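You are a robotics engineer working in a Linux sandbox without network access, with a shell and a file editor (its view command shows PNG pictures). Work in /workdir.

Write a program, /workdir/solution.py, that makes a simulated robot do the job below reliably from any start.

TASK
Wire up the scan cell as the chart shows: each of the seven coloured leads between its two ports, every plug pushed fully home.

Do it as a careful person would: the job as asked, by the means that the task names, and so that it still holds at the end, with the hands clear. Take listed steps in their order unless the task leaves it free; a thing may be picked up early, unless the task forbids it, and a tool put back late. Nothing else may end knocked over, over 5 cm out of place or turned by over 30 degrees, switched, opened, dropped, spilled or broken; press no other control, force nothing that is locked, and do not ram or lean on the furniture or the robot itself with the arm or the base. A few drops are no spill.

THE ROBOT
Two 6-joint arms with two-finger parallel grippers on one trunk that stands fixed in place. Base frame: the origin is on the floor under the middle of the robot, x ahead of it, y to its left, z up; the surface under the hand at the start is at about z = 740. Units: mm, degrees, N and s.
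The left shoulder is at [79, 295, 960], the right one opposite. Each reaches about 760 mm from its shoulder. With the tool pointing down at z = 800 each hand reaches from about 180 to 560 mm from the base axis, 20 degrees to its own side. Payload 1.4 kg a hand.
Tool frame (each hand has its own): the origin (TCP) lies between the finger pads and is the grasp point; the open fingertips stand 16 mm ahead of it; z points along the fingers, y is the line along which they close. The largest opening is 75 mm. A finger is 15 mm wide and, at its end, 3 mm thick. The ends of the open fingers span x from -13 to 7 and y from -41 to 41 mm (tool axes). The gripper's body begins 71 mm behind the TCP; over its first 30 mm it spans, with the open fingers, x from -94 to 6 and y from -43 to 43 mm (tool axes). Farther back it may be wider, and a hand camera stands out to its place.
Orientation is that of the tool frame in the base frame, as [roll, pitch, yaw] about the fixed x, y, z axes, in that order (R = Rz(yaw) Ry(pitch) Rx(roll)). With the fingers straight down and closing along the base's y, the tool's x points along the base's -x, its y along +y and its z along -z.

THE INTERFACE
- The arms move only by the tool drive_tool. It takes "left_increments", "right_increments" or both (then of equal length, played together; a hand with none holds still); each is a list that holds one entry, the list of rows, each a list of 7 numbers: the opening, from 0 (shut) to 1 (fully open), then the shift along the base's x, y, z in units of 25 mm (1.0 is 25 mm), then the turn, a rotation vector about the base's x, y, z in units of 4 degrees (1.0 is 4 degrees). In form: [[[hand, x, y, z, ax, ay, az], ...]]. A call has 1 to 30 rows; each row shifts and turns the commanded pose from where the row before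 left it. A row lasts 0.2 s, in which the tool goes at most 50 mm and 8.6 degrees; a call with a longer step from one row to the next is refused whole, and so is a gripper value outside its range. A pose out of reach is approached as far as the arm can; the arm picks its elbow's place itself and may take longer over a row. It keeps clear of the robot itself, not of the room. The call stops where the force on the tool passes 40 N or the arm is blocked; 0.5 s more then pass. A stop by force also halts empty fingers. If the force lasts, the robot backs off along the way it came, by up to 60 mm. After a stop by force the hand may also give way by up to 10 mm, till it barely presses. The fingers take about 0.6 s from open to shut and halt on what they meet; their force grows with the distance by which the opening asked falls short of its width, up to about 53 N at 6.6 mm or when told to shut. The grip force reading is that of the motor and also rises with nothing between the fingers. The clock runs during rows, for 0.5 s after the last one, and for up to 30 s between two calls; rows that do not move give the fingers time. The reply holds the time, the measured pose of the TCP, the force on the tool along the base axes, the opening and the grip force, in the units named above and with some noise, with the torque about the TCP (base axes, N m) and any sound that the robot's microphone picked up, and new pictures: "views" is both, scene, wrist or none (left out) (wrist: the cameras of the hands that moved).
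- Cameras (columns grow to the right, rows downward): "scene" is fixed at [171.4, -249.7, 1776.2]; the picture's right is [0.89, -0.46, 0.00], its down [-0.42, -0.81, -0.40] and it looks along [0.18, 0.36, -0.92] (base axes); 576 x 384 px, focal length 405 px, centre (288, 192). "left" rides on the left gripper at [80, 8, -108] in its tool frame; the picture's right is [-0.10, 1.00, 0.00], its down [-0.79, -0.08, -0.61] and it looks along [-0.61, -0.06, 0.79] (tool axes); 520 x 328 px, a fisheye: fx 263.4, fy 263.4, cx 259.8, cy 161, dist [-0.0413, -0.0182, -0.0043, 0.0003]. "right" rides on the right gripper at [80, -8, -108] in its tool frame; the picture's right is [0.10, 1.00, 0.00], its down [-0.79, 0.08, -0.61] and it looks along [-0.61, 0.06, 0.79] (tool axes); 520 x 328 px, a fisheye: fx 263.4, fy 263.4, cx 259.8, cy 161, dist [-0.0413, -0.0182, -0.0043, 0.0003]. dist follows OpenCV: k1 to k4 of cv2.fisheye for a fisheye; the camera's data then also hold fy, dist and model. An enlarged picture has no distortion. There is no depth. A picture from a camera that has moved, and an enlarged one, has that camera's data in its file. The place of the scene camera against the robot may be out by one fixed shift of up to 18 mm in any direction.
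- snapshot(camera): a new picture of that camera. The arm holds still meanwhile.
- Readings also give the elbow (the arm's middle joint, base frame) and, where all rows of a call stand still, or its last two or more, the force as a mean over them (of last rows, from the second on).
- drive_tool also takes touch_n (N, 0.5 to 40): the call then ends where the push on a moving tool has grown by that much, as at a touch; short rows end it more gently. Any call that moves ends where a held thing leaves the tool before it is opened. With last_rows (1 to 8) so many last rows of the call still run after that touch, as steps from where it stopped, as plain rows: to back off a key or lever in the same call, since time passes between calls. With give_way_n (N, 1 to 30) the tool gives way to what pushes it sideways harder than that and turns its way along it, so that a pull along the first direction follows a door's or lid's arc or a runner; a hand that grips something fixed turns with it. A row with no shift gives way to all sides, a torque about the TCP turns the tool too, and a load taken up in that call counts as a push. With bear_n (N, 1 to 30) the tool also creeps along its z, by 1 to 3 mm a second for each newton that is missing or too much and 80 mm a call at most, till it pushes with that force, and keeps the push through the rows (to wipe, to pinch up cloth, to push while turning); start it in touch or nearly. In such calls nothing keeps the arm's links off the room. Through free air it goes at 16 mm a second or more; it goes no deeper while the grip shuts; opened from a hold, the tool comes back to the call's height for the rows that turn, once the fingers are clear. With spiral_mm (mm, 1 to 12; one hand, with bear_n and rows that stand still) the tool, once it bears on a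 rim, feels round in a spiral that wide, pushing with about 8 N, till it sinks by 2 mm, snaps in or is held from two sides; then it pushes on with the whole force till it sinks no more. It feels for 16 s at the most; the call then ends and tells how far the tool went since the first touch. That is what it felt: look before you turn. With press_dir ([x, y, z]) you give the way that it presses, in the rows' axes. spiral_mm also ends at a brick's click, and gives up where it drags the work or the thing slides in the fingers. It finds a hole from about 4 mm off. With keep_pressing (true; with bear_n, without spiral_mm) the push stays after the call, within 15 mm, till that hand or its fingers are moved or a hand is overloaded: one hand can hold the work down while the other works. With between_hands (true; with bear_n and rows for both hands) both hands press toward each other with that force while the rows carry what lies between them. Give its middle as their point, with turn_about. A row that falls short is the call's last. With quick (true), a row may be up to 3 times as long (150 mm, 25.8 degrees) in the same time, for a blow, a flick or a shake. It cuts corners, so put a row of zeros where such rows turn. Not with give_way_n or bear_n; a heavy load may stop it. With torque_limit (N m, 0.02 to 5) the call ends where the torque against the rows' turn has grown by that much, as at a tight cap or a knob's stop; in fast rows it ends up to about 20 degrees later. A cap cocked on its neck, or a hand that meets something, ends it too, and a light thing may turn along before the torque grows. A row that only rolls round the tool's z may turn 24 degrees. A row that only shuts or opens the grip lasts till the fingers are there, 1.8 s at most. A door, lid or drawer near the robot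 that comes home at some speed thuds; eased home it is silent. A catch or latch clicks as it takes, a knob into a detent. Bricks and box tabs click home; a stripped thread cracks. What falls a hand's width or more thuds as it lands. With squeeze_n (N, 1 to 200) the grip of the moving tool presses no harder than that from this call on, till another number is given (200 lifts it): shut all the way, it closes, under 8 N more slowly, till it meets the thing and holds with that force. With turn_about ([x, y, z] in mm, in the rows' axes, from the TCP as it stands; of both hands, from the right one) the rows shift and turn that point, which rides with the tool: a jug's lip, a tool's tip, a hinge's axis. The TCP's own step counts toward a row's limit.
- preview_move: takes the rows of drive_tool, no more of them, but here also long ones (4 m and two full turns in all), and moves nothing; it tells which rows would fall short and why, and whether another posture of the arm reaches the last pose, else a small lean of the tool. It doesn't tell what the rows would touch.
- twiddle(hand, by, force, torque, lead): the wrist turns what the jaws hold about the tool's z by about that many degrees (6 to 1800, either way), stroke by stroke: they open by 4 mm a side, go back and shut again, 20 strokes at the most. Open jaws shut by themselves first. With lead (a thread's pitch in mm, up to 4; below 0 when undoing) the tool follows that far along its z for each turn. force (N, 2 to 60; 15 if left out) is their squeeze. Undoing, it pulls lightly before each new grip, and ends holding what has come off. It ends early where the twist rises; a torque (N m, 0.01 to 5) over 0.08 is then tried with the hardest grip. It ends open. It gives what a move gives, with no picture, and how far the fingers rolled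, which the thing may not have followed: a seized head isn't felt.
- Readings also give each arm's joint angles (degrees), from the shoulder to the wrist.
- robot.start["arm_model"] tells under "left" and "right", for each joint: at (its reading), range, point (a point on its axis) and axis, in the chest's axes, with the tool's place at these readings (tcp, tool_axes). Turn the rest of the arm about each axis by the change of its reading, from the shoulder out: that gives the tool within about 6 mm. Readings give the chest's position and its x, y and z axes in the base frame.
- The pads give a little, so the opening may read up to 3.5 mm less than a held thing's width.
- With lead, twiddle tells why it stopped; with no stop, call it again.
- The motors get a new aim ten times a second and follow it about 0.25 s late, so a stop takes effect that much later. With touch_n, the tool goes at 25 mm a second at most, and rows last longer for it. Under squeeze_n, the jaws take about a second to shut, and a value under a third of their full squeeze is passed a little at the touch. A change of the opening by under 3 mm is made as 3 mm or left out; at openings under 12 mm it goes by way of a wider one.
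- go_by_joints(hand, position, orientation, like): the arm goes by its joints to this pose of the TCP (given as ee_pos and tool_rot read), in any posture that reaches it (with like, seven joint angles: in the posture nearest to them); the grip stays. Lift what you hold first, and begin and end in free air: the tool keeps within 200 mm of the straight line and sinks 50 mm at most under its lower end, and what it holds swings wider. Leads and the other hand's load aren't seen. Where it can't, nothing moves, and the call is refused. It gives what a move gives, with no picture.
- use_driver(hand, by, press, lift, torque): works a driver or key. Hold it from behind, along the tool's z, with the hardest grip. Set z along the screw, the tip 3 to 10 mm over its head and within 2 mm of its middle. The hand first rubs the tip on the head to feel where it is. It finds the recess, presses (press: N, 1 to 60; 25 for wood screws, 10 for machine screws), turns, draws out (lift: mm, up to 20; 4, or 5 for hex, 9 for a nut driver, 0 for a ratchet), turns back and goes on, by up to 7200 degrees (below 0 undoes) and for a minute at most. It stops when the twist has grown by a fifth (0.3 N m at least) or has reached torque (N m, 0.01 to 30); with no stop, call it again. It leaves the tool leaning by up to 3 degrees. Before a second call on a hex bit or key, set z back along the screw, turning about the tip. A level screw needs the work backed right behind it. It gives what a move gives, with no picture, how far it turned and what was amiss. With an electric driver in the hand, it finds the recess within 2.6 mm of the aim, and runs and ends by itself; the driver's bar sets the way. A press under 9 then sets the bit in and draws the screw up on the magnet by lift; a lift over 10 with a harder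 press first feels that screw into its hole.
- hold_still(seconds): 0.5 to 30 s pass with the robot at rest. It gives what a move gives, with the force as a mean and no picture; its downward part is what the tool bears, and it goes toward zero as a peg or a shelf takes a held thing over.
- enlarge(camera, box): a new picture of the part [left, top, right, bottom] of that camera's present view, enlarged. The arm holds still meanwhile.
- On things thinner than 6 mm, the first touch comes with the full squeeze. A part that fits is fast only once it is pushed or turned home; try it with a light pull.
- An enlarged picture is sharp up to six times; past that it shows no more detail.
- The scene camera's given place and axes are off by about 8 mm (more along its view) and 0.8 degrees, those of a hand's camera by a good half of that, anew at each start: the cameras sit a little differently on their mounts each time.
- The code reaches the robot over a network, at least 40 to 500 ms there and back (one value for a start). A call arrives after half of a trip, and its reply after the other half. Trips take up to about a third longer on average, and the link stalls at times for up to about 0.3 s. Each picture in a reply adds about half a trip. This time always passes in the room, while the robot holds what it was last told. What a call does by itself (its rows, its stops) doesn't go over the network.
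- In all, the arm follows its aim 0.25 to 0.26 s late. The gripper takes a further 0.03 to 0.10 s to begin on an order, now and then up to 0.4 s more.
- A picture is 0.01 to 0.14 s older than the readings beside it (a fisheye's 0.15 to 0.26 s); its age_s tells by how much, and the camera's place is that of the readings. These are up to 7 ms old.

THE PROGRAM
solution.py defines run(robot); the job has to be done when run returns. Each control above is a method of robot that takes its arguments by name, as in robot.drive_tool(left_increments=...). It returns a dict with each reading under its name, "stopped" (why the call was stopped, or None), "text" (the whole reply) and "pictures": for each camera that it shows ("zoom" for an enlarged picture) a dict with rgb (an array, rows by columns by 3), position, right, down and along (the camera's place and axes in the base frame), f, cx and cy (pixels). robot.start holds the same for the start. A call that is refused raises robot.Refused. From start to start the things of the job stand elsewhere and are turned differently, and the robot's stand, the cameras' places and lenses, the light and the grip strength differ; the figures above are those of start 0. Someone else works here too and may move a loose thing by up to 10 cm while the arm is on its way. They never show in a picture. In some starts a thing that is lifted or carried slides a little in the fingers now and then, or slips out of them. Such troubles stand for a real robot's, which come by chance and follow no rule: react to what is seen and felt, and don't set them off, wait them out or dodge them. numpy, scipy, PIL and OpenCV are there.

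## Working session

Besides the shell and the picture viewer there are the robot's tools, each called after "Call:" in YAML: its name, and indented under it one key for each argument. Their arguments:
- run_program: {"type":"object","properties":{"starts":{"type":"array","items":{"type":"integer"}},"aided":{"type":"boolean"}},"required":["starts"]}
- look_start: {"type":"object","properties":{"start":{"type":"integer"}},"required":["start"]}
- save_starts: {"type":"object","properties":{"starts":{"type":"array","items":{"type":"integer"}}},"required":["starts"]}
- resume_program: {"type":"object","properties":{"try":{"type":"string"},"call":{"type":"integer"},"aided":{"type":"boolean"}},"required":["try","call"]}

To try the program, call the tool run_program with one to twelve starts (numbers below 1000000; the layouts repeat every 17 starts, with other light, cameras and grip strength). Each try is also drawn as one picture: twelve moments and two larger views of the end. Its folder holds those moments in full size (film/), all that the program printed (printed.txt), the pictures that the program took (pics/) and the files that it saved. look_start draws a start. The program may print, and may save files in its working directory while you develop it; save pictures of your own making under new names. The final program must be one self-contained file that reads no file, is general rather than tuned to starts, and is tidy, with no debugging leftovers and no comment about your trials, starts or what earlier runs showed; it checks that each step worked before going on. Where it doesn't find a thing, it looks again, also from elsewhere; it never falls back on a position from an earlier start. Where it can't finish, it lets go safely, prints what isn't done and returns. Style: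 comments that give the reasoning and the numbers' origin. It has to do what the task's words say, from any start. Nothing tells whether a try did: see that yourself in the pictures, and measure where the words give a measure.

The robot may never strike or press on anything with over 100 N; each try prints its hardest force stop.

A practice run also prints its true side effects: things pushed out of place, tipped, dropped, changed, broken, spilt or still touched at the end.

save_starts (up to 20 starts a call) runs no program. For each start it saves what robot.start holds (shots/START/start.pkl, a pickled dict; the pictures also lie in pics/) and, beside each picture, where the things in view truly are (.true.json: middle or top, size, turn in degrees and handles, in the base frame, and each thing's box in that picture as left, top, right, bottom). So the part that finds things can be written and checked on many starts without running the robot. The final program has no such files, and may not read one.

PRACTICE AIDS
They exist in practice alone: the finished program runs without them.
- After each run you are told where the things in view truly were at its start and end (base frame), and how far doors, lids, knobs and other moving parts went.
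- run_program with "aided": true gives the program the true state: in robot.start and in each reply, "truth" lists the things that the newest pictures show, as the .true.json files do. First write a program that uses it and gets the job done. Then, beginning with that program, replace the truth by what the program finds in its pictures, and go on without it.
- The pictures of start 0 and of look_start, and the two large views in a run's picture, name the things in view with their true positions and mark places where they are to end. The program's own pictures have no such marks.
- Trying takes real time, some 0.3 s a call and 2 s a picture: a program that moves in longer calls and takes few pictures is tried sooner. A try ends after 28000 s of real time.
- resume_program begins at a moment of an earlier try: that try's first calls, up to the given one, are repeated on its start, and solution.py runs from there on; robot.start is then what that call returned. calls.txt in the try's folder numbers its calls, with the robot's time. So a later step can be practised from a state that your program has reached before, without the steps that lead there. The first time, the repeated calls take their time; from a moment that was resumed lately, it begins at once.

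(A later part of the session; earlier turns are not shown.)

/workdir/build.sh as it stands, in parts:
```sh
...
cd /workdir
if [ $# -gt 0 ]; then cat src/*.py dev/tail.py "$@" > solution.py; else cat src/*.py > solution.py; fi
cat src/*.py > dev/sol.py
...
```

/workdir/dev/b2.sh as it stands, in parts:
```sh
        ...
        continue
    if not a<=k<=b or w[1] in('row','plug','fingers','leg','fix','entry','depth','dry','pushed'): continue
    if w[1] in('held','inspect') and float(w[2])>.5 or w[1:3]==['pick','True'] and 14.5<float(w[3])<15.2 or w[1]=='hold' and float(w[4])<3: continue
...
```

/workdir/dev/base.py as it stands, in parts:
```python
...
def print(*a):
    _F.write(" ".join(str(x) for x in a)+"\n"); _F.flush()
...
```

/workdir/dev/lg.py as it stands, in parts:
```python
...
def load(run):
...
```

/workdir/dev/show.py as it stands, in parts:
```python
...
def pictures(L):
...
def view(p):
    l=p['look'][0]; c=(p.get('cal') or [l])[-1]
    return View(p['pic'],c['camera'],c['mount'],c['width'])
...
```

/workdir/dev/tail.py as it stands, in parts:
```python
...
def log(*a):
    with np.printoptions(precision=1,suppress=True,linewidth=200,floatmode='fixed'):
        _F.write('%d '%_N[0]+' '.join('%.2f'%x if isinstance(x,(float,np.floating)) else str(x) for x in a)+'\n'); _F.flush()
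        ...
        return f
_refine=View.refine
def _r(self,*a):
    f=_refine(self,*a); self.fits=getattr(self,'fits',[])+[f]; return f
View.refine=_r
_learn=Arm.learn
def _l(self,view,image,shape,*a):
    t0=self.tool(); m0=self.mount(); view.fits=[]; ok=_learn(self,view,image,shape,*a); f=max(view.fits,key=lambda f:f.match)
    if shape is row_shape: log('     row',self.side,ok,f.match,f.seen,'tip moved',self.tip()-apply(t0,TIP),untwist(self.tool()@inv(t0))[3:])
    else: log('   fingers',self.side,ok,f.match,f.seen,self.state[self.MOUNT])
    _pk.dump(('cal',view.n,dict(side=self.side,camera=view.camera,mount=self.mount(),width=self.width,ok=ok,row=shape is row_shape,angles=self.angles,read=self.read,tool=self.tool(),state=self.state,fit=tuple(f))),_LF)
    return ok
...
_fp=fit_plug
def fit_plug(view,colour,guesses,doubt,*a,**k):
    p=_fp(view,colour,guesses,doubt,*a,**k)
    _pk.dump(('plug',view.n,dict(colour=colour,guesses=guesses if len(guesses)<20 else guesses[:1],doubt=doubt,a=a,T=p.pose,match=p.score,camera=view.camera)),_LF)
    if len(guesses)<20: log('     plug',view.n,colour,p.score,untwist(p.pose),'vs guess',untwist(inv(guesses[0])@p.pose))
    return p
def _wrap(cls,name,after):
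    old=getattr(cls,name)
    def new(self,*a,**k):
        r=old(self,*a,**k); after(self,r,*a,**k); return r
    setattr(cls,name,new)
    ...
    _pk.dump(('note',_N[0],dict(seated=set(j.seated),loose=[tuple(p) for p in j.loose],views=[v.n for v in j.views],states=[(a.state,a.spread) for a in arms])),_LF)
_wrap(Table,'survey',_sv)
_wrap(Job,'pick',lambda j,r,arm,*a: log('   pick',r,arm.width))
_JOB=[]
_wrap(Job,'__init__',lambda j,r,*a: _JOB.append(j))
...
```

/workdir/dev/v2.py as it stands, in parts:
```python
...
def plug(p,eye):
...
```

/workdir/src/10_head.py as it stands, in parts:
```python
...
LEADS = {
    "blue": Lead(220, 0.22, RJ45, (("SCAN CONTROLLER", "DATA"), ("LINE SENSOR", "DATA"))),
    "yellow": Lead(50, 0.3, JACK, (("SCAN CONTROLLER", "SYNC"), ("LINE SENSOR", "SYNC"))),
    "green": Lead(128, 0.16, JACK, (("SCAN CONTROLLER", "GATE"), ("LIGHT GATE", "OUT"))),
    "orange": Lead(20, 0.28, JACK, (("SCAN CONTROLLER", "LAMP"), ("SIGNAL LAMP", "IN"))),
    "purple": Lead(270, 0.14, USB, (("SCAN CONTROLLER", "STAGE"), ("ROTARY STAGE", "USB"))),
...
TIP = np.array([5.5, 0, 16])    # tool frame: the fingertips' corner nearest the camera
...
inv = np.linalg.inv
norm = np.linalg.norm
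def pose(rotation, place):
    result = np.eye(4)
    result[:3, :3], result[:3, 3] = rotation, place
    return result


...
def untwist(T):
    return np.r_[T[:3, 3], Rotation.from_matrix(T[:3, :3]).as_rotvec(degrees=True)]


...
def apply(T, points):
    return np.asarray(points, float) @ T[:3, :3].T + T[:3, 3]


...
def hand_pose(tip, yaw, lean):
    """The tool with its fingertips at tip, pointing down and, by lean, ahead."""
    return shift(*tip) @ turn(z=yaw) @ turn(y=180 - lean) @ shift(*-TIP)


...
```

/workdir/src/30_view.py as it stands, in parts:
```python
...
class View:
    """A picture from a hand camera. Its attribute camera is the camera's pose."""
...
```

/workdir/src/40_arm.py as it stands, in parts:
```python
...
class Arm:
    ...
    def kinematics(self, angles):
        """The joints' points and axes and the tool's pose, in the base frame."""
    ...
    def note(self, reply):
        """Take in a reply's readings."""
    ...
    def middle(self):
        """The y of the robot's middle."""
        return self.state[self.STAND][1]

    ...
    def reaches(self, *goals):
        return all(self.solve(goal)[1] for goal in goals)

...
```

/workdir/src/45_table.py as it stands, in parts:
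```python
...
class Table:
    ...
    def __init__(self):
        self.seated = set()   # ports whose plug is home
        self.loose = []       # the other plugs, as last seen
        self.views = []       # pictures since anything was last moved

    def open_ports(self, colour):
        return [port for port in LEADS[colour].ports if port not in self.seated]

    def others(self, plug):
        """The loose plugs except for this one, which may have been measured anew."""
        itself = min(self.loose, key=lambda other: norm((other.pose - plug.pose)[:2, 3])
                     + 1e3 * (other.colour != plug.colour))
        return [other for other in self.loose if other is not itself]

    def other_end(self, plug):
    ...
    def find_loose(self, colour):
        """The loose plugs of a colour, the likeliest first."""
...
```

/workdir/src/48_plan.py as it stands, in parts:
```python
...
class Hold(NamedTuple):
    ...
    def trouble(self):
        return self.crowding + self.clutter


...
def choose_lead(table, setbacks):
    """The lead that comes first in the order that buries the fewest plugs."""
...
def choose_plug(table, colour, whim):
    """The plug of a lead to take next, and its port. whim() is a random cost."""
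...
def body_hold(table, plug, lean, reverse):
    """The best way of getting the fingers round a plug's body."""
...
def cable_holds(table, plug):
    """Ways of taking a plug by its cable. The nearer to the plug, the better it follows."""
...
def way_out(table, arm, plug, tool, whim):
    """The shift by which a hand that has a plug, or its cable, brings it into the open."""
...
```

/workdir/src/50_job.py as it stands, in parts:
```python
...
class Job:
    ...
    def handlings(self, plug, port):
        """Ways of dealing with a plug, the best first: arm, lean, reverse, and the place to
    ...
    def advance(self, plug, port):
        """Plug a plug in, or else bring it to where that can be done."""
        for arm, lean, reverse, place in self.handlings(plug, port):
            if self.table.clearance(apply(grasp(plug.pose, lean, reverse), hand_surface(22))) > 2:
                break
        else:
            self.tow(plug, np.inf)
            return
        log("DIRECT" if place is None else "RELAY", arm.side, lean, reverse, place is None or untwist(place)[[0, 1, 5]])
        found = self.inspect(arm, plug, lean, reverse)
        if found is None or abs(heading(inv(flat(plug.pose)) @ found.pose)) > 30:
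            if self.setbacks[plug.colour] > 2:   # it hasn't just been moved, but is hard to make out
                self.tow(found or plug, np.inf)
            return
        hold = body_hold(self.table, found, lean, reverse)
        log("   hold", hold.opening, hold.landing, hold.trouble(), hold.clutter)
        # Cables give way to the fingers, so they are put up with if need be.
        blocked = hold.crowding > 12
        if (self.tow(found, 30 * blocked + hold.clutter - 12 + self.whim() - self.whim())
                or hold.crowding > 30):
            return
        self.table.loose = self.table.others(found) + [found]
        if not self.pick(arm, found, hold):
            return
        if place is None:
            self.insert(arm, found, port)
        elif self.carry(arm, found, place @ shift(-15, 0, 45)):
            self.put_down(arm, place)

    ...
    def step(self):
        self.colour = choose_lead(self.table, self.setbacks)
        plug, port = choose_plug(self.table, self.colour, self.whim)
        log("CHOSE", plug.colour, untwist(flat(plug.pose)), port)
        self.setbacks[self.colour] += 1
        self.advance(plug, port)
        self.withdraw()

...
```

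```bash
cd /workdir; python3 - <<'P'
def sub(f,a,b):
    s=open(f).read(); assert s.count(a)==1,(f,a,s.count(a)); open(f,'w').write(s.replace(a,b))
sub('src/45_table.py','''        """The loose plugs except for this one, which may have been measured anew."""
        itself = min(self.loose, key=lambda other: norm((other.pose - plug.pose)[:2, 3])
                     + 1e3 * (other.colour != plug.colour))
        return [other for other in self.loose if other is not itself]
''','''        return [other for other in self.loose if other is not plug]
''')
sub('src/45_table.py',"# the other plugs, as last seen","# the other plugs as last seen, except the one in work")
sub('src/50_job.py',"        self.table.loose = self.table.others(found) + [found]\n","")
sub('src/50_job.py',"        self.setbacks[self.colour] += 1\n","        self.table.loose = self.table.others(plug)\n        self.setbacks[self.colour] += 1\n")
sub('dev/tail.py','''_refine=View.refine
def _r(self,*a):
    f=_refine(self,*a); self.fits=getattr(self,'fits',[])+[f]; return f
View.refine=_r
''','''_refine=refine; _FITS=[]
def refine(*a):
    f=_refine(*a); _FITS.append(f); return f
''')
sub('dev/tail.py',"view.fits=[]; ok=_learn(self,view,image,shape,*a); f=max(view.fits,key","_FITS.clear(); ok=_learn(self,view,image,shape,*a); f=max(_FITS,key")
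sub('dev/tail.py','''def fit_plug(view,colour,guesses,doubt,*a,**k):
    p=_fp(view,colour,guesses,doubt,*a,**k)
    _pk.dump(('plug',view.n,dict(colour=colour,guesses=guesses if len(guesses)<20 else guesses[:1],doubt=doubt,a=a,T=p.pose,match=p.score,camera=view.camera)),_LF)
    if len(guesses)<20: log('     plug',view.n,colour,p.score,untwist(p.pose),'vs guess',untwist(inv(guesses[0])@p.pose))
    return p
''','''def fit_plug(views,colour,guesses,prior,aloft=False):
    p=_fp(views,colour,guesses,prior,aloft)
    if aloft: _pk.dump(('plug',views[0].n,dict(colour=colour,guesses=guesses[:1],T=p.pose,match=p.score,camera=views[0].camera)),_LF)
    return p
''')
sub('dev/tail.py',"_wrap(Table,'survey',_sv)\n","""_wrap(Table,'survey',_sv)
_wrap(Job,'inspect',lambda j,r,arm,plug,*a: r and _pk.dump(('plug',j.table.views[-1].n,dict(colour=r.colour,guesses=[plug.pose],T=r.pose,match=r.score,camera=j.table.views[-1].camera)),_LF))
""")
sub('dev/b2.sh',"'dry','pushed')","'dry','pushed','gentle','captive','heldfits')")
P
cat > dev/s1.py <<'P'
from show import *
import time,sol
sol.log=print
class R:
    def __init__(s,st): s.start=st
for arg in sys.argv[1:]:
    run,k=arg.split(':')
    L=load(run); P=pictures(L); note=[r for r in L if r[0]=='note' and 'views' in r[2]][int(k)][2]
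    job=Job(R(L[0][2])); t=job.table; t.seated=note['seated']
    for a in job.arms:
        c=[r[2] for r in L if r[0]=='cal' and r[2]['side']==a.side and r[1] in note['views']][-1]
        a.state=c['state']; a.angles=c['angles']; a.read=c['read']; a.points,a.axes,_=a.kinematics(a.angles)
        print('park ok',a.reaches(hand_pose((-285,265*a.sign-40,300),0,14)))
    t.views=[view(P[n]) for n in note['views']]
    t0=time.time()
    t.loose=[p for c in LEADS for p in t.find_loose(c)]
    print(run,'found',len(t.loose),time.time()-t0); t0=time.time()
    col=choose_lead(t,job.setbacks); plug,port=choose_plug(t,col,job.whim); print('choose',plug.colour,port,untwist(plug.pose),time.time()-t0)
    for p in t.loose:
        t0=time.time(); h=body_hold(t,p,30,0); t1=time.time()
        port=t.open_ports(p.colour)[0]
        hs=next(job.handlings(p,port),None); t2=time.time()
        ch=sorted(cable_holds(t,p),key=Hold.trouble); t3=time.time()
        arm=job.arms[int(p.pose[1,3]<job.arms[0].middle())]
        tp=way_out(t,arm,p,ch[0].tool,job.whim); t4=time.time()
        print(p.colour[:3],untwist(p.pose)[[0,1,5]],'hold',h.opening,h.landing,'%.1f'%h.trouble(),'|',hs and (hs[0].side[0],hs[1],hs[2],hs[3] is None or hs[3][:2,3]),'| cable %.1f'%ch[0].trouble(),apply(inv(p.pose)@ch[0].tool,TIP),tp,np.diff([t0,t1,t2,t3,t4]))
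P
bash build.sh dev/none.py; cd dev; cat show.py lg.py; time python3 s1.py 013_start0:0 013_start1:10
```

```text
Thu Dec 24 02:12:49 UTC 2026
# show.py run cols scale n1 n2 ... : pictures by call number (as in out.txt), upright; prefix o = with overlays
from lg import *
from sol import *
from mont import mont
def pictures(L):
    n=0; P={}
    for r in L:
        if r[0] in('start','look','cal','plug','note'):
            if r[0]!='start' and r[1] in P: P[r[1]].setdefault(r[0],[]).append(r[2])
            continue
        n+=1
        if r[2].get('pictures'): P[n]=dict(pic=list(r[2]['pictures'].values())[0])
    return P
def view(p):
    l=p['look'][0]; c=(p.get('cal') or [l])[-1]
    return View(p['pic'],c['camera'],c['mount'],c['width'])
def overlay(p,up=1):
    v=view(p); im=cv2.resize(np.uint8(255*(p['pic']['rgb'][...,::-1]/255)**0.7),None,fx=up,fy=up,interpolation=cv2.INTER_CUBIC)
    def dots(px,c):
        for u,w in np.round((px+0.5)*up-0.5).astype(int): im[w,u]=c
    if 'cal' in p and not p['cal'][0]['row']:
        v.free[3:-3,3:-3]=1; dots(v.draw(open_fingers_shape,inv(p['cal'][-1]['mount']))[1],(0,255,0))
    elif 'cal' in p: dots(v.draw(row_shape,inv(v.camera))[1],(0,255,0))
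    for g in p.get('plug',[]): dots(v.draw(plug_shape,inv(g['camera'])@g['T'])[1],(255,255,0) if g['match']>.6 else (255,0,255))
    return im
if __name__=='__main__':
    P=pictures(load(sys.argv[1])); ims=[]; names=[]
    for a in sys.argv[4:]:
        o=a[0]=='o'; a=a.lstrip('o')
        ns=[n for n in P if int(a.split('-')[0])<=n<=int(a.split('-')[-1])]
        for n in ns:
            p=P[n]; names.append(n)
            ims.append((overlay(p) if o else np.uint8(255*(p['pic']['rgb'][...,::-1]/255)**0.7))[::-1,::-1].copy())
    mont(ims,int(sys.argv[2]),'/workdir/tmp/a.png',float(sys.argv[3]),names)
import pickle,sys,numpy as np
sys.path.insert(0,'/workdir/dev')
np.set_printoptions(precision=2,suppress=True,linewidth=200)
def load(run):
    import glob
    p=glob.glob('/workdir/runs/%s*/log.pkl'%run) if '_' not in run else ['/workdir/runs/%s/log.pkl'%run]
    f=open(p[0],'rb'); out=[]
    while True:
        try: out.append(pickle.load(f))
        except (EOFError,pickle.UnpicklingError): break
    import os,cv2
    files=sorted(glob.glob(os.path.dirname(p[0])+'/pics/*zoom.png'),key=lambda f:int(os.path.basename(f).split('_')[0])); k=0
    class Lazy(dict):
        def __missing__(s,key):
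            if key!='rgb': raise KeyError(key)
            return cv2.imread(s['file'])[...,::-1].copy()
    for r in out:
        if r[0]=='enlarge':
            if k<len(files): r[2]['pictures']['zoom']=Lazy(r[2]['pictures']['zoom'],file=files[k])
            k+=1
    return out
park ok False
park ok False
013_start0 found 14 1.919022798538208
choose blue ('LINE SENSOR', 'DATA') [-97.77 206.53   6.63   0.31  -0.01 -11.74] 0.08034968376159668
blu [-106.56  165.41  -12.19] hold 32 0 0.5 | ('l', 30, 0, True) | cable 8.9 [-51.77  -0.36  -6.16] [-60.   0.   0.] [0.03 0.   0.11 0.07]
blu [-97.77 206.53 -11.74] hold 32 0 0.5 | ('l', 30, 0, True) | cable 0.4 [-36.89  -0.03  -6.14] [15. 45.  0.] [0.03 0.   0.11 0.08]
yel [ -90.39 -166.47   21.03] hold 32 0 0.5 | ('l', 30, 0, True) | cable 0.4 [-36.89   0.18  -6.2 ] [ 15. -60.   0.] [0.03 0.   0.12 0.08]
yel [-105.25 -127.15   21.48] hold 32 8 1.6 | ('l', 30, 0, True) | cable 7.9 [-46.77   1.45  -6.34] [-75. -15.   0.] [0.03 0.   0.12 0.08]
gre [-45.48 350.55 -18.64] hold 32 24 5.5 | ('l', 30, 0, True) | cable 43.9 [-76.45   2.74  -6.27] [-60.  30.   0.] [0.03 0.   0.12 0.08]
gre [-59.37 311.29 -18.2 ] hold 32 24 2.9 | ('l', 30, 0, True) | cable 51.2 [-81.71   1.45  -6.33] [-75.  15.   0.] [0.03 0.   0.12 0.08]
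ora [-81.92  11.6   -1.6 ] hold 32 16 2.1 | ('l', 30, 0, True) | cable 1.6 [-51.77  -0.73  -6.26] [-60. -15.   0.] [0.03 0.   0.12 0.08]
ora [-81.25  53.39  -1.55] hold 32 0 0.6 | ('l', 30, 0, True) | cable 0.0 [-31.95   0.    -6.22] [-60.  30.   0.] [0.03 0.   0.11 0.08]
pur [-162.28 -342.5   -12.13] hold 32 -8 1.6 | ('r', 30, 0, True) | cable 44.4 [-61.69   0.74  -6.04] [-30.  30.   0.] [0.03 0.01 0.12 0.09]
pur [-171.29 -383.66  -12.33] hold 32 -8 2.6 | ('r', 30, 0, True) | cable 50.7 [-131.71   -1.62   -6.06] None [0.03 0.01 0.12 0.15]
red [-76.24 -75.55  19.82] hold 32 0 0.5 | ('r', 30, 0, True) | cable 0.0 [-31.94  -0.01  -6.19] [-105.  -45.    0.] [0.03 0.   0.12 0.09]
red [-89.58 -35.95  19.2 ] hold 32 16 2.1 | ('r', 30, 0, True) | cable 1.3 [-46.82   0.18  -6.16] [-90.   0.   0.] [0.03 0.   0.12 0.08]
bla [-161.68 -245.85    6.88] hold 32 0 0.5 | ('r', 30, 0, True) | cable 15.2 [-31.94   0.01  -6.06] [-30. -45.   0.] [0.03 0.   0.12 0.08]
bla [-166.09 -203.9     6.7 ] hold 32 24 5.9 | ('r', 30, 0, True) | cable 15.0 [-46.82   0.    -6.07] [-30.  45.   0.] [0.03 0.   0.12 0.08]
park ok True
park ok True
013_start1 found 10 4.66541600227356
choose yellow ('SCAN CONTROLLER', 'SYNC') [-118.91   61.69   19.47    7.46   -3.17   14.52] 0.10999560356140137
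yel [-118.91   61.69   14.52] hold 32 0 0.8 | ('l', 30, 0, True) | cable 6.1 [-106.49    6.2   -10.66] [-45.  30.   0.] [0.03 0.   0.13 0.11]
yel [-199.14  -88.63  -85.94] hold 32 24 2.9 | ('l', 30, 0, True) | cable 7.1 [-94.45 -16.18  -6.14] [ 0. 60.  0.] [0.03 0.   0.13 0.1 ]
ora [-88.33 -48.09   5.12] hold 28 0 7.6 | ('l', 30, 0, True) | cable 1.5 [-31.93  -0.    -3.95] [-60. -45.   0.] [0.05 0.   0.13 0.11]
ora [-158.25   63.75   32.29] hold 32 0 19.3 | ('l', 30, 0, True) | cable 5.8 [-101.8    -2.31   -1.6 ] [-30. -30.   0.] [0.04 0.   0.13 0.11]
pur [ -55.1 -392.2    2.8] hold 32 16 2.1 | ('r', 30, 0, True) | cable 59.7 [-101.67   -1.45   -6.43] [-75. -15.   0.] [0.04 0.01 0.14 0.1 ]
pur [ -56.98 -350.48    2.84] hold 32 0 0.9 | ('r', 30, 0, True) | cable 39.1 [-51.76   0.41  -6.15] [-60.  15.   0.] [0.03 0.01 0.14 0.13]
red [-119.55  -28.34   15.36] hold 26 0 3.3 | ('r', 30, 0, True) | cable 0.0 [-31.94   0.    -5.66] [-30. -60.   0.] [0.04 0.   0.13 0.1 ]
red [-130.14   12.4    14.63] hold 32 16 2.5 | ('r', 30, 0, True) | cable 0.5 [-31.92   0.    -5.58] [ 60. 120.   0.] [0.04 0.   0.13 0.09]
bla [-118.19 -236.62   31.61] hold 32 0 0.5 | ('r', 30, 0, True) | cable 0.4 [-37.    -0.18  -5.  ] [  0. -60.   0.] [0.03 0.   0.14 0.12]
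bla [-220.11 -434.02  -86.77] hold 32 32 3.7 | ('r', 30, 0, True) | cable 58.7 [-115.47   -8.48   -6.23] [ 45. 105.   0.] [0.03 0.01 0.13 0.09]
real	0m13.621s
user	0m13.585s
sys	0m0.457s
```

```bash
cd /workdir/dev; cat d3.py g1.py; time python3 d3.py 013_start{0,1,2,3} 2>&1 | tail -40
```

```text
# detector benchmark against truth: d3.py RUN...
from g1 import *
import time
cv2.setNumThreads(1)
def err(p,t):
    c=apply(p.pose,((LEADS[p.colour].connector.nose-10)/2,0,0)); return c-t['c'],(heading(p.pose)-t['yaw'])%180-90
E=[];T=[];S=[]
for run in sys.argv[1:]:
    L=load(run); C=calls(L); O=origin(L); P=pictures(L); seen=set()
    for k,note in enumerate([r for r in L if r[0]=='note' and 'views' in r[2]]):
        t=Table(); t.views=[view(P[n]) for n in note[2]['views']]; t.seated=note[2]['seated']; t0=time.time()
        S+=[shows(t.views,PORT_COLOUR[q],home_pose(q)) for q in t.seated]
        for c in LEADS:
            f=t.find_loose(c); tr=[dict(x,c=np.array(x['centre'])-O) for x in C[note[1]][2]['truth'] if x['name']==c+' plug' and not(x['centre'][0]>538 and x['centre'][2]>768)]
            if len(f)<len(t.open_ports(c)): print(run[9:],k,c,'MISSING')
            for p in f:
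                key=(c,*np.round(p.pose[:2,3]/4))
                if key in seen: continue
                seen.add(key); rp=untwist(inv(flat(p.pose))@p.pose)[2:5]
                if len(tr)<len(t.open_ports(c)):
                    if p.score<.6: print(run[9:],k,c,'weak %.2f'%p.score,np.round(untwist(p.pose)[:2]),round(heading(p.pose)),np.round(rp))
                    continue
                x=min(tr,key=lambda x:norm(err(p,x)[0])); d,a=err(p,x); E.append([*d,a,p.score])
                if norm(d)>2.8 or abs(a)>5 or p.score<.55 or x['foot_top_z'][1]>755: print(run[9:],k,c[:3],'%.2f'%p.score,'err',np.round(d),round(a),'est',np.round(rp),'true',x['tilt'],np.array(x['foot_top_z'])-740)
        T.append(time.time()-t0)
E=np.array(E); print(len(E),np.median(E,0),np.percentile(abs(E),90,axis=0),'t',np.mean(T),max(T),'seated',np.percentile(S,[0,5,50]))
# held-plug estimates against truth
from show import *
def calls(L):
    n=0; C={}
    for r in L:
        if r[0] in('start','look','cal','plug','note'): continue
        n+=1; C[n]=r
    return C
def origin(L):
    st=[r[2]['states'] for r in L if r[0]=='note' and 'states' in r[2]][-1]
    y0=-np.mean([s[0][1] for s in st]); C=calls(L); ys=[]
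    for t in C[max(C)][2]['truth']:
        if t['name'].endswith('plug') and t['centre'][0]>541 and t['centre'][2]==772:
            c=t['name'].split()[0]; ys.append(min((t['centre'][1]-PORT_Y[p] for p in LEADS[c].ports),key=lambda y:abs(y-y0)))
    return np.array([558,np.median(ys) if ys else y0,740.])
def true_plugs(reply,O,colour):
    out=[]
    for t in reply['truth']:
        if t['name']==colour+' plug':
            c=np.array(t['centre'])-O; c[2]=(c[2]+sum(t['foot_top_z'])-2*O[2])/3
            out.append((shift(*c)@turn(z=t['yaw']+90)@shift(-(LEADS[colour].connector.nose-10)/2),t['tilt']))
    return out
if __name__=='__main__':
  for run in sys.argv[1:]:
    L=load(run); C=calls(L); O=origin(L); print(run,O)
    first=None; last=None
    for i,r in enumerate(L):
        if r[0]=='plug': colour=r[2]['colour']
        if r[0]=='note' and 'held' in r[2]:
            h=r[2]['held']
            if h is None: first=None; done=False
            elif first is None: first=h
            last=h
        if r[0]=='cal' and first is not None and not done:
            T=r[2]['tool']
            if (T@last)[0,3]>-45:
                done=True
                tp=true_plugs(C[r[1]][2],O,colour)
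                if not tp: continue
                t,tilt=min(tp,key=lambda p:norm((p[0]-T@last)[:3,3]))
                print(r[1],r[2]['side'][0],colour[:3],'first',np.round(untwist(inv(t)@T@first),1),'last',np.round(untwist(inv(t)@T@last),1),tilt)
0 3 ora 0.83 err [-1. -1.  3.] -1 est [ 22. -35.  -1.] true 88 [11. 27.]
0 4 yel 0.84 err [ 0.  0. -0.] 2 est [ 8. 84. 10.] true 82 [-2. 18.]
0 4 ora 0.84 err [-1.  0.  0.] -1 est [  9. 102.   3.] true 85 [-1. 16.]
0 6 ora 0.86 err [-0.  1.  0.] 0 est [8. 1. 2.] true 85 [-1. 16.]
0 13 gre 0.87 err [-0. -0. -1.] 0 est [7. 0. 0.] true 84 [-1. 17.]
0 14 gre 0.87 err [ 0. -1. -1.] -1 est [7. 0. 0.] true 84 [-1. 17.]
0 21 gre 0.89 err [ 1. -0. -1.] -1 est [7. 0. 0.] true 85 [-1. 17.]
1 10 yel 0.95 err [ 1.  0. -1.] 0 est [19.  7. -4.] true 94 [12. 29.]
1 11 yel 0.96 err [ 1.  1. -1.] 0 est [19.  7. -4.] true 94 [12. 29.]
1 15 yel 0.97 err [ 1.  0. -0.] 2 est [18. -3. -3.] true 96 [ 9. 29.]
1 17 pur 0.96 err [ 1. -1. -2.] -1 est [15. 22. -0.] true 91 [ 7. 27.]
1 19 pur 0.98 err [ 1.  1. -1.] 0 est [  9. -45.   1.] true 90 [ 0. 20.]
1 22 ora 0.34 err [ 0. -0.  1.] 1 est [ 7. -0. -0.] true 90 [ 0. 13.]
1 22 pur 0.93 err [ 0.  0. -1.] -7 est [ 14. -12.  26.] true 64 [-4. 33.]
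1 23 ora 0.54 err [ 1. -0.  1.] 1 est [7. 0. 0.] true 90 [ 0. 13.]
1 23 pur 0.98 err [ 1. -0. -0.] -11 est [ 15. -47.  11.] true 79 [ 1. 30.]
2 0 pur 0.83 err [-3.  0.  6.] -5 est [12. 62. 12.] true 90 [ 0. 13.]
2 7 pur 0.93 err [-5.  2. 10.] -4 est [ 16. -12.  11.] true 90 [ 0. 13.]
2 8 pur 0.91 err [-9.  3. 16.] -5 est [ 22. -12.  12.] true 90 [ 0. 13.]
2 15 pur 0.94 err [ 1.  1. -0.] 1 est [8. 7. 8.] true 83 [-1. 18.]
2 18 ora 0.97 err [-0.  1.  0.] -2 est [9. 8. 1.] true 92 [ 0. 19.]
2 18 ora 0.64 err [ 6.  4. -7.] 85 est [ 7.  1. -5.] true 112 [-4. 31.]
2 19 ora 0.98 err [ 1. -0. -1.] -89 est [ 13.  93. -17.] true 111 [-4. 31.]
2 20 ora 0.95 err [-0. -1.  1.] 0 est [ 9. 18.  1.] true 90 [ 0. 17.]
2 20 ora 0.97 err [-0.  0.  0.] -89 est [ 14.  93. -17.] true 112 [-4. 31.]
2 21 ora 0.93 err [ 1.  0. -1.] -7 est [ 12.  33. -10.] true 101 [-2. 28.]
2 21 ora 0.97 err [ 1. -0. -1.] -2 est [ 6. -0.  0.] true 86 [-1. 16.]
2 23 ora 0.98 err [ 1. -1. -0.] -4 est [ 12.  25. -10.] true 99 [ 0. 26.]
3 7 yel 0.94 err [ 0. -0.  1.] -26 est [ 9. 83. -0.] true 90 [ 0. 16.]
3 11 yel 0.94 err [ 0. -0.  0.] -31 est [ 8. 88. -0.] true 90 [ 0. 16.]
3 16 yel 0.95 err [ 0. -0.  0.] -32 est [ 8. 90. -1.] true 90 [ 0. 16.]
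3 20 yel 0.97 err [ 1. -2. -0.] 20 est [ 8. 93. -0.] true 90 [ 0. 16.]
3 21 yel 0.81 err [ 1. -0. -0.] -18 est [ 8. 91.  0.] true 90 [ 0. 16.]
3 22 yel 0.69 err [ 1. -0. -0.] 85 est [ 8. 87. -0.] true 90 [ 0. 16.]
3 23 yel 0.66 err [1. 1. 2.] -3 est [11. 81. -3.] true 90 [ 0. 20.]
168 [ 0.52 -0.18  0.57  0.    0.94] [1.1  0.76 1.12 3.23 0.98] t 2.2859043404459953 5.670510768890381 seated [0.56 0.81 1.  ]
real	3m51.910s
user	3m41.703s
sys	0m4.543s
```

Call:
run_program:
  starts: [0,1,2,3,6,12]
  aided: true

```text
start 0: the program ran to its end; ended at 1265 s after 768 calls; force stops 5, the hardest at 90 N; side effects: none; picture: runs/015_start0/film.png
truly, at the start (base frame, mm): blue lead middle [329.0, 308.0, 743.0]; blue plug middle [461.0, 301.0, 746.0], turned -102.0 degrees; blue plug middle [452.0, 260.0, 746.0], turned -102.0 degrees; yellow lead middle [336.0, -82.0, 743.0]; yellow plug middle [454.0, -31.0, 746.0], turned -69.0 degrees; yellow plug middle [469.0, -71.0, 746.0], turned -69.0 degrees; green lead middle [384.0, 469.0, 743.0]; green plug middle [514.0, 445.0, 746.0], turned -110.0 degrees; green plug middle [500.0, 406.0, 746.0], turned -110.0 degrees; orange lead middle [348.0, 130.0, 743.0]; orange plug middle [478.0, 149.0, 746.0], turned -91.0 degrees; orange plug middle [478.0, 107.0, 746.0], turned -91.0 degrees; purple lead middle [264.0, -240.0, 742.0]; purple plug middle [394.0, -247.0, 746.0], turned -102.0 degrees; purple plug middle [385.0, -288.0, 746.0], turned -102.0 degrees; red lead middle [353.0, -3.0, 743.0]
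truly, at the end (base frame, mm): blue lead middle [429.0, 315.0, 757.0]; blue plug middle [544.0, 426.0, 772.0], turned -91.0 degrees; blue plug middle [544.0, 195.0, 772.0], turned -90.0 degrees; yellow lead middle [447.0, 267.0, 756.0]; yellow plug middle [545.0, 155.0, 772.0], turned -91.0 degrees; yellow plug middle [545.0, 384.0, 772.0], turned -89.0 degrees; green lead middle [390.0, 230.0, 749.0]; green plug middle [429.0, 410.0, 746.0], turned -48.0 degrees; green plug middle [545.0, 115.0, 772.0], turned -91.0 degrees; orange lead middle [380.0, -60.0, 748.0]; orange plug middle [406.0, 99.0, 746.0], turned -42.0 degrees; orange plug middle [545.0, -95.0, 772.0], turned -90.0 degrees; purple lead middle [443.0, -73.0, 758.0]; purple plug middle [541.0, -178.0, 772.0], turned -93.0 degrees; purple plug middle [542.0, 35.0, 772.0], turned -90.0 degrees; red lead middle [441.0, -152.0, 755.0]
Not done: no green plug in LIGHT GATE OUT
Not done: no orange plug in SCAN CONTROLLER LAMP

start 1: the program ran to its end; ended at 947 s after 551 calls; force stops 3, the hardest at 54 N; side effects: none; picture: runs/015_start1/film.png
truly, at the start (base frame, mm): blue lead middle [347.0, 294.0, 743.0]; blue plug middle [479.0, 283.0, 746.0], turned -104.0 degrees; blue plug middle [469.0, 242.0, 746.0], turned -104.0 degrees; yellow lead middle [330.0, -98.0, 744.0]; yellow plug middle [451.0, -41.0, 746.0], turned -73.0 degrees; yellow plug middle [460.0, -83.0, 746.0], turned -77.0 degrees; green lead middle [347.0, 397.0, 743.0]; green plug middle [479.0, 378.0, 746.0], turned -107.0 degrees; green plug middle [466.0, 338.0, 746.0], turned -107.0 degrees; orange lead middle [367.0, 136.0, 743.0]; orange plug middle [490.0, 185.0, 746.0], turned -77.0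 degrees; orange plug middle [499.0, 144.0, 746.0], turned -77.0 degrees; purple lead middle [373.0, -283.0, 743.0]; purple plug middle [500.0, -255.0, 746.0], turned -87.0 degrees; purple plug middle [502.0, -297.0, 746.0], turned -87.0 degrees; red lead middle [308.0, 55.0, 743.0]
truly, at the end (base frame, mm): blue lead middle [427.0, 312.0, 757.0]; blue plug middle [544.0, 425.0, 772.0], turned -88.0 degrees; blue plug middle [543.0, 196.0, 772.0], turned -93.0 degrees; yellow lead middle [435.0, 283.0, 768.0]; yellow plug middle [544.0, 155.0, 772.0], turned -90.0 degrees; yellow plug middle [545.0, 384.0, 772.0], turned -90.0 degrees; green lead middle [430.0, 201.0, 758.0]; green plug middle [545.0, 290.0, 772.0], turned -90.0 degrees; green plug middle [545.0, 115.0, 772.0], turned -133.0 degrees; orange lead middle [422.0, -12.0, 754.0]; orange plug middle [545.0, 75.0, 772.0], turned -90.0 degrees; orange plug middle [545.0, -95.0, 772.0], turned -90.0 degrees; purple lead middle [458.0, -71.0, 750.0]; purple plug middle [542.0, -178.0, 771.0], turned -92.0 degrees; purple plug middle [542.0, 35.0, 772.0], turned -90.0 degrees; red lead middle [453.0, -152.0, 761.0]

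start 2: the program ran to its end; ended at 1225 s after 729 calls; force stops 3, the hardest at 60 N; side effects: none; picture: runs/015_start2/film.png
truly, at the start (base frame, mm): blue lead middle [376.0, 196.0, 743.0]; blue plug middle [488.0, 266.0, 746.0], turned -67.0 degrees; blue plug middle [505.0, 227.0, 746.0], turned -67.0 degrees; yellow lead middle [331.0, -77.0, 743.0]; yellow plug middle [459.0, -42.0, 746.0], turned -84.0 degrees; yellow plug middle [463.0, -84.0, 746.0], turned -84.0 degrees; green lead middle [346.0, 452.0, 743.0]; green plug middle [477.0, 429.0, 746.0], turned -109.0 degrees; green plug middle [463.0, 389.0, 746.0], turned -109.0 degrees; orange lead middle [375.0, 140.0, 745.0]; orange plug middle [511.0, 165.0, 746.0], turned -86.0 degrees; orange plug middle [496.0, 140.0, 746.0], turned -75.0 degrees; purple lead middle [294.0, -294.0, 743.0]; purple plug middle [419.0, -260.0, 746.0], turned -84.0 degrees; purple plug middle [424.0, -302.0, 746.0], turned -84.0 degrees; red lead middle [381.0, 105.0, 746.0]
truly, at the end (base frame, mm): blue lead middle [372.0, 297.0, 751.0]; blue plug middle [413.0, 440.0, 746.0], turned -67.0 degrees; blue plug middle [539.0, 198.0, 771.0], turned -97.0 degrees; yellow lead middle [430.0, 275.0, 755.0]; yellow plug middle [545.0, 384.0, 772.0], turned -90.0 degrees; yellow plug middle [545.0, 155.0, 772.0], turned -90.0 degrees; green lead middle [388.0, 279.0, 757.0]; green plug middle [369.0, 229.0, 750.0], turned 137.0 degrees; green plug middle [545.0, 290.0, 772.0], turned -90.0 degrees; orange lead middle [419.0, -78.0, 758.0]; orange plug middle [448.0, 63.0, 748.0], turned -158.0 degrees; orange plug middle [487.0, -50.0, 750.0], turned -13.0 degrees; purple lead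 middle [380.0, -141.0, 754.0]; purple plug middle [542.0, -179.0, 772.0], turned -89.0 degrees; purple plug middle [392.0, -34.0, 746.0], turned -56.0 degrees; red lead middle [442.0, -151.0, 757.0]
Not done: no blue plug in LINE SENSOR DATA
Not done: no green plug in SCAN CONTROLLER GATE
Not done: no orange plug in SCAN CONTROLLER LAMP
Not done: no purple plug in SCAN CONTROLLER STAGE
Not done: no orange plug in SIGNAL LAMP IN

start 3: the program ran to its end; ended at 1304 s after 711 calls; force stops 6, the hardest at 50 N; side effects: none; picture: runs/015_start3/film.png
truly, at the start (base frame, mm): blue lead middle [374.0, 143.0, 743.0]; blue plug middle [471.0, 233.0, 746.0], turned -56.0 degrees; blue plug middle [494.0, 198.0, 746.0], turned -57.0 degrees; yellow lead middle [356.0, -42.0, 743.0]; yellow plug middle [478.0, -101.0, 746.0], turned -126.0 degrees; yellow plug middle [449.0, -132.0, 746.0], turned -119.0 degrees; green lead middle [317.0, 315.0, 743.0]; green plug middle [448.0, 338.0, 746.0], turned -89.0 degrees; green plug middle [449.0, 296.0, 746.0], turned -89.0 degrees; orange lead middle [301.0, 84.0, 744.0]; orange plug middle [428.0, 111.0, 747.0], turned -88.0 degrees; orange plug middle [434.0, 69.0, 746.0], turned -88.0 degrees; purple lead middle [294.0, -296.0, 743.0]; purple plug middle [424.0, -333.0, 746.0], turned -110.0 degrees; purple plug middle [397.0, -363.0, 746.0], turned -108.0 degrees; red lead middle [342.0, -17.0, 745.0]
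truly, at the end (base frame, mm): blue lead middle [427.0, 269.0, 756.0]; blue plug middle [543.0, 376.0, 772.0], turned -89.0 degrees; blue plug middle [543.0, 145.0, 772.0], turned -91.0 degrees; yellow lead middle [444.0, 174.0, 750.0]; yellow plug middle [527.0, 174.0, 754.0], turned -52.0 degrees; yellow plug middle [360.0, 55.0, 748.0], turned 155.0 degrees; green lead middle [389.0, 162.0, 755.0]; green plug middle [381.0, 4.0, 746.0], turned -128.0 degrees; green plug middle [545.0, 240.0, 772.0], turned -90.0 degrees; orange lead middle [376.0, 96.0, 743.0]; orange plug middle [504.0, 121.0, 746.0], turned -84.0 degrees; orange plug middle [508.0, 83.0, 746.0], turned -88.0 degrees; purple lead middle [437.0, -130.0, 763.0]; purple plug middle [542.0, -229.0, 772.0], turned -90.0 degrees; purple plug middle [542.0, -15.0, 772.0], turned -90.0 degrees; red lead middle [461.0, 138.0, 749.0]
Not done: no yellow plug in LINE SENSOR SYNC
Not done: no yellow plug in SCAN CONTROLLER SYNC
Not done: no green plug in SCAN CONTROLLER GATE
Not done: no orange plug in SCAN CONTROLLER LAMP
Not done: no red plug in SCAN CONTROLLER POWER
Not done: no orange plug in SIGNAL LAMP IN
Not done: no black plug in ROTARY STAGE POWER
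Not done: no red plug in POWER SUPPLY A

start 6: the program ran to its end; ended at 1279 s after 759 calls; force stops 0; side effects: none; picture: runs/015_start6/film.png
truly, at the start (base frame, mm): blue lead middle [371.0, 262.0, 744.0]; blue plug middle [497.0, 263.0, 746.0], turned -101.0 degrees; blue plug middle [502.0, 223.0, 746.0], turned -99.0 degrees; yellow lead middle [298.0, -38.0, 743.0]; yellow plug middle [430.0, -28.0, 746.0], turned -95.0 degrees; yellow plug middle [426.0, -70.0, 746.0], turned -95.0 degrees; green lead middle [321.0, 314.0, 744.0]; green plug middle [442.0, 375.0, 746.0], turned -72.0 degrees; green plug middle [449.0, 335.0, 746.0], turned -71.0 degrees; orange lead middle [382.0, 98.0, 743.0]; orange plug middle [498.0, 161.0, 746.0], turned -71.0 degrees; orange plug middle [512.0, 122.0, 746.0], turned -71.0 degrees; purple lead middle [340.0, -391.0, 743.0]; purple plug middle [434.0, -301.0, 746.0], turned -56.0 degrees; purple plug middle [458.0, -336.0, 746.0], turned -56.0 degrees; red lead middle [378.0, -21.0, 744.0]
truly, at the end (base frame, mm): blue lead middle [430.0, 312.0, 753.0]; blue plug middle [545.0, 426.0, 772.0], turned -90.0 degrees; blue plug middle [544.0, 195.0, 771.0], turned -90.0 degrees; yellow lead middle [512.0, 197.0, 769.0]; yellow plug middle [544.0, 154.0, 772.0], turned -88.0 degrees; yellow plug middle [545.0, 383.0, 772.0], turned -87.0 degrees; green lead middle [423.0, 201.0, 752.0]; green plug middle [545.0, 290.0, 772.0], turned -90.0 degrees; green plug middle [545.0, 115.0, 772.0], turned -90.0 degrees; orange lead middle [421.0, -10.0, 755.0]; orange plug middle [545.0, 75.0, 772.0], turned -90.0 degrees; orange plug middle [545.0, -95.0, 772.0], turned -89.0 degrees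; purple lead middle [390.0, -135.0, 755.0]; purple plug middle [542.0, -179.0, 772.0], turned -90.0 degrees; purple plug middle [460.0, -17.0, 748.0], turned 113.0 degrees; red lead middle [488.0, -76.0, 768.0]
Not done: no purple plug in SCAN CONTROLLER STAGE
Not done: no red plug in POWER SUPPLY A

start 12: the program ran to its end; ended at 1212 s after 682 calls; force stops 2, the hardest at 54 N; side effects: none; picture: runs/015_start12/film.png
truly, at the start (base frame, mm): blue lead middle [300.0, 189.0, 743.0]; blue plug middle [431.0, 172.0, 746.0], turned -106.0 degrees; blue plug middle [419.0, 132.0, 746.0], turned -106.0 degrees; yellow lead middle [315.0, -116.0, 744.0]; yellow plug middle [436.0, -161.0, 746.0], turned -118.0 degrees; yellow plug middle [422.0, -197.0, 746.0], turned -122.0 degrees; green lead middle [368.0, 257.0, 743.0]; green plug middle [494.0, 299.0, 746.0], turned -81.0 degrees; green plug middle [501.0, 258.0, 746.0], turned -81.0 degrees; orange lead middle [304.0, 13.0, 743.0]; orange plug middle [418.0, 79.0, 746.0], turned -67.0 degrees; orange plug middle [434.0, 40.0, 746.0], turned -70.0 degrees; purple lead middle [307.0, -397.0, 743.0]; purple plug middle [437.0, -392.0, 746.0], turned -97.0 degrees; purple plug middle [432.0, -434.0, 746.0], turned -97.0 degrees; red lead middle [319.0, -53.0, 743.0]
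truly, at the end (base frame, mm): blue lead middle [433.0, 207.0, 753.0]; blue plug middle [545.0, 326.0, 772.0], turned -90.0 degrees; blue plug middle [544.0, 95.0, 772.0], turned -91.0 degrees; yellow lead middle [393.0, 131.0, 750.0]; yellow plug middle [462.0, 269.0, 749.0], turned -75.0 degrees; yellow plug middle [545.0, 55.0, 772.0], turned -90.0 degrees; green lead middle [445.0, 151.0, 761.0]; green plug middle [545.0, 15.0, 772.0], turned -90.0 degrees; green plug middle [545.0, 190.0, 772.0], turned -90.0 degrees; orange lead middle [319.0, 90.0, 743.0]; orange plug middle [464.0, 164.0, 746.0], turned -62.0 degrees; orange plug middle [398.0, -38.0, 746.0], turned -119.0 degrees; purple lead middle [441.0, -172.0, 756.0]; purple plug middle [542.0, -279.0, 772.0], turned -90.0 degrees; purple plug middle [542.0, -65.0, 772.0], turned -90.0 degrees; red lead middle [410.0, 271.0, 748.0]
Not done: no yellow plug in LINE SENSOR SYNC
Not done: no orange plug in SCAN CONTROLLER LAMP
Not done: no red plug in SCAN CONTROLLER POWER
Not done: no orange plug in SIGNAL LAMP IN
Not done: no red plug in POWER SUPPLY A
```

```bash
cd /workdir; for s in 0 1 2; do bash dev/b2.sh 015_start$s; done
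```

```text
0@16 s0+14 | blu -98,207,-12 LSD | D l | OK
1@38 s1+13 | blu -115,173,-42 SCD | D l | !blocked | OK
2@60 s2+12 | yel -105,-128,21 SCS | D l | !blocked | MISSED | !blocked | MISSED | ASIDE [-75 30 0]
3@98 s2+12 | yel -194,92,26 SCS | D l | held 0.48 [0 0 0 -0 -0 0] | OK
4@121 s3+11 | yel -133,-123,-34 LSS | D l | OK
5@142 s4+10 | pur -162,-343,-12 RSU | D r | OK
6@164 s5+9 | pur -161,-404,-61 SCS | D r | held 0.41 [7 -0 2 0 16 0] | MISSED | MISSED | OK
7@203 s6+8 | bla -161,-246,6 RSP | D r | OK
8@225 s7+7 | bla -156,-193,51 PSB | D r | pick False 15.00 | ASIDE [0 -60 0]
9@246 s7+7 | bla -174,-256,77 PSB | D r | OK
10@269 s8+6 | red -73,-90,18 SCP | D r | hold 26 24 5.83 1.03 | MISSED | MISSED | MISSED | MISSED | ASIDE [30 -60 0]
11@331 s8+6 | red -87,-158,-10 PSA | D r | !pop | OK
12@354 s8+6 | red -168,-122,72 SCP | D r | OK
13@377 s9+5 | pur -78,-213,41 SCS | D r | OK
14@398 s10+4 | ora -82,12,-2 SLI | RELAY left 30 0 [-110 -30 0]
15@416 s10+4 | ora -107,-31,-8 SLI | D r | !blocked | OK
16@438 s11+3 | ora -119,22,53 SCL | D l | MISSED | MISSED | ASIDE [-60 0 0] | !force on 50 N
17@475 s11+3 | ora -166,-8,61 SCL | D l | !blocked | MISSED | MISSED | MISSED | MISSED | ASIDE [-60 -15 0] | !force on 43 N
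18@531 s11+3 | ora -158,-8,62 SCL | D l | ASIDE [-15 60 0]
19@553 s11+3 | ora -126,45,47 SCL | D l | ASIDE [-45 -30 0]
20@575 s11+3 | ora -159,-42,46 SCL | D l | MISSED | MISSED | MISSED | MISSED | ASIDE [-30 45 0] | !force on 40 N
21@630 s11+3 | ora -153,36,60 SCL | D l | ASIDE [-45 15 0]
22@649 s11+3 | gre -59,312,-19 LGO | D l | hold 22 8 6.59 0.46 | pick False 14.80 | ASIDE [-60 15 0] | !pop | !force on 40 N
23@671 s10+4 | blu -109,421,46 LSD | D l | !force on 90 N | pick False 31.90 | !out of reach | !out of reach | !out of reach
24@683 s10+3 | blu -106,419,46 LSD | D l | !blocked | MISSED | MISSED | !blocked | OK
25@721 s11+3 | gre -166,310,-54 LGO | D l | !blocked | MISSED | ASIDE [45 -45 0]
26@750 s11+3 | gre -80,152,1 SCG | D l | !blocked | OK | cpu 84.71

0@16 s0+14 | blu -80,188,-14 LSD | D l | !blocked | OK
1@39 s1+13 | blu -100,153,-40 SCD | D l | OK
2@60 s2+12 | yel -108,-137,17 SCS | D l | !blocked | MISSED | ASIDE [-60 30 0] | !force on 48 N
3@89 s2+12 | yel -186,109,34 SCS | D l | !blocked | OK
4@114 s3+11 | yel -103,-158,-46 LSS | D l | OK
5@139 s4+10 | pur -57,-351,3 RSU | D r | pick False 14.90 | ASIDE [-45 45 0]
6@159 s4+10 | pur -131,-303,18 RSU | D r | OK
7@183 s5+9 | pur -58,-398,-18 SCS | D r | OK
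8@205 s6+8 | bla -61,-286,-6 PSB | D r | pick False 15.10 | ASIDE [-60 -15 0]
9@227 s6+8 | bla -126,-316,-24 PSB | D r | OK
10@249 s7+7 | bla -61,-249,18 RSP | D r | OK
11@271 s8+6 | red -120,-28,15 SCP | D r | OK
12@292 s9+5 | red -128,16,34 PSA | D r | MISSED | OK
13@323 s10+4 | ora -47,45,8 SCL | D l | hold 32 -24 14.04 0.00 | TOW l 0.06 [-79 40 0] [-75 -45 0]
14@337 s10+4 | ora -106,-8,-9 SLI | D r | OK
15@358 s11+3 | ora -87,66,52 SCL | D l | OK
16@382 s12+2 | gre -94,244,-17 SCG | D l | !thud force on 54 N | ASIDE [-30 -30 0]
17@406 s12+2 | gre -138,208,-49 SCG | D l | pick True 11.90 | !blocked | MISSED | !blocked | MISSED | !blocked | MISSED | MISSED | ASIDE [-75 0 0]
18@458 s12+2 | gre -186,19,-44 LGO | D l | pick True 12.20 | !blocked | !blocked | MISSED | MISSED | !blocked | !force on 40 N | MISSED | MISSED | ASIDE [30 45 0]
19@508 s12+2 | gre -94,246,7 SCG | D l | pick True 11.90 | OK
20@529 s13+1 | gre -218,237,56 LGO | D l | hold 32 16 4.57 0.00 | OK
21@551 s14+0 | cpu 60.93

0@16 s0+14 | blu -71,170,23 LSD | D l | OK
1@37 s1+13 | blu -114,157,-42 SCD | D l | OK
2@58 s2+12 | yel -101,-138,7 SCS | D l | !blocked | MISSED | !blocked | MISSED | !blocked | MISSED | MISSED | ASIDE [-60 30 0] | !force on 59 N
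3@114 s2+12 | yel -178,101,24 LSS | D l | !blocked | OK
4@139 s3+11 | yel -176,-48,-77 SCS | D l | !blocked | MISSED | !blocked | MISSED | !blocked | MISSED | !blocked | MISSED | ASIDE [-60 45 0]
5@200 s3+11 | yel -170,96,-50 SCS | D l | !blocked | MISSED | ASIDE [-75 0 0]
6@231 s3+11 | yel -164,60,-50 SCS | D l | OK
7@254 s4+10 | pur -138,-355,5 RSU | D r | MISSED | OK
8@285 s5+9 | pur -127,-400,-46 SCS | RELAY right 30 0 [-190 -190 0]
9@302 s5+9 | pur -135,-188,109 SCS | RELAY right 30 0 [-170 -180 0] | pick True 12.00
10@320 s5+9 | pur -155,-174,65 SCS | RELAY right 30 0 [-170 -180 0] | pick True 11.70
11@339 s5+9 | pur -152,-175,61 SCS | RELAY right 30 0 [-170 -180 0] | pick True 12.00
12@358 s5+9 | pur -154,-176,60 SCS | RELAY right 30 0 [-170 -180 0] | pick True 12.00
13@378 s5+9 | bla -151,-244,161 PSB | RELAY right 30 180 [-130 -330 100] | inspect 0.13 [-10 -8 6 0 0 -177]
14@385 s5+9 | bla -129,-275,-4 PSB | D r | hold 32 32 17.43 13.76 | pick False 15.00 | ASIDE [-15 -105 0]
15@405 s5+9 | pur -214,-274,91 SCS | RELAY right 30 0 [-190 -190 0]
16@423 s5+9 | bla -178,-376,-9 PSB | D r | OK
17@444 s6+8 | bla -149,-300,55 RSP | D r | OK
18@465 s7+7 | red -76,-76,-31 SCP | D r | MISSED | MISSED | MISSED | MISSED | ASIDE [-60 -15 0]
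19@525 s7+7 | red -42,-42,-8 SCP | D l | OK
20@547 s8+6 | red -110,-176,-29 PSA | D r | OK
21@570 s9+5 | pur -162,-179,28 SCS | D l | hold 28 -8 16.42 11.49 | pick False 15.00 | ASIDE [0 105 0]
22@590 s9+5 | ora -62,-52,67 SLI | D r | pick False 14.70 | ASIDE [0 -60 0]
23@609 s9+5 | gre -96,295,-20 LGO | D l | hold 26 8 7.91 4.71 | !blocked | OK
24@636 s10+4 | gre -103,320,28 SCG | D l | hold 32 8 14.28 13.01 | !pop | ASIDE [-60 0 0]
25@658 s9+5 | blu -139,157,38 LSD | D l | !blocked | MISSED | MISSED | MISSED | !force on 40 N | MISSED | ASIDE [-60 0 0] | !force on 60 N
26@714 s9+5 | gre -203,146,-149 SCG | RELAY left 30 180 [-190 130 -100] | pick True 11.70 | cpu 135.88
```

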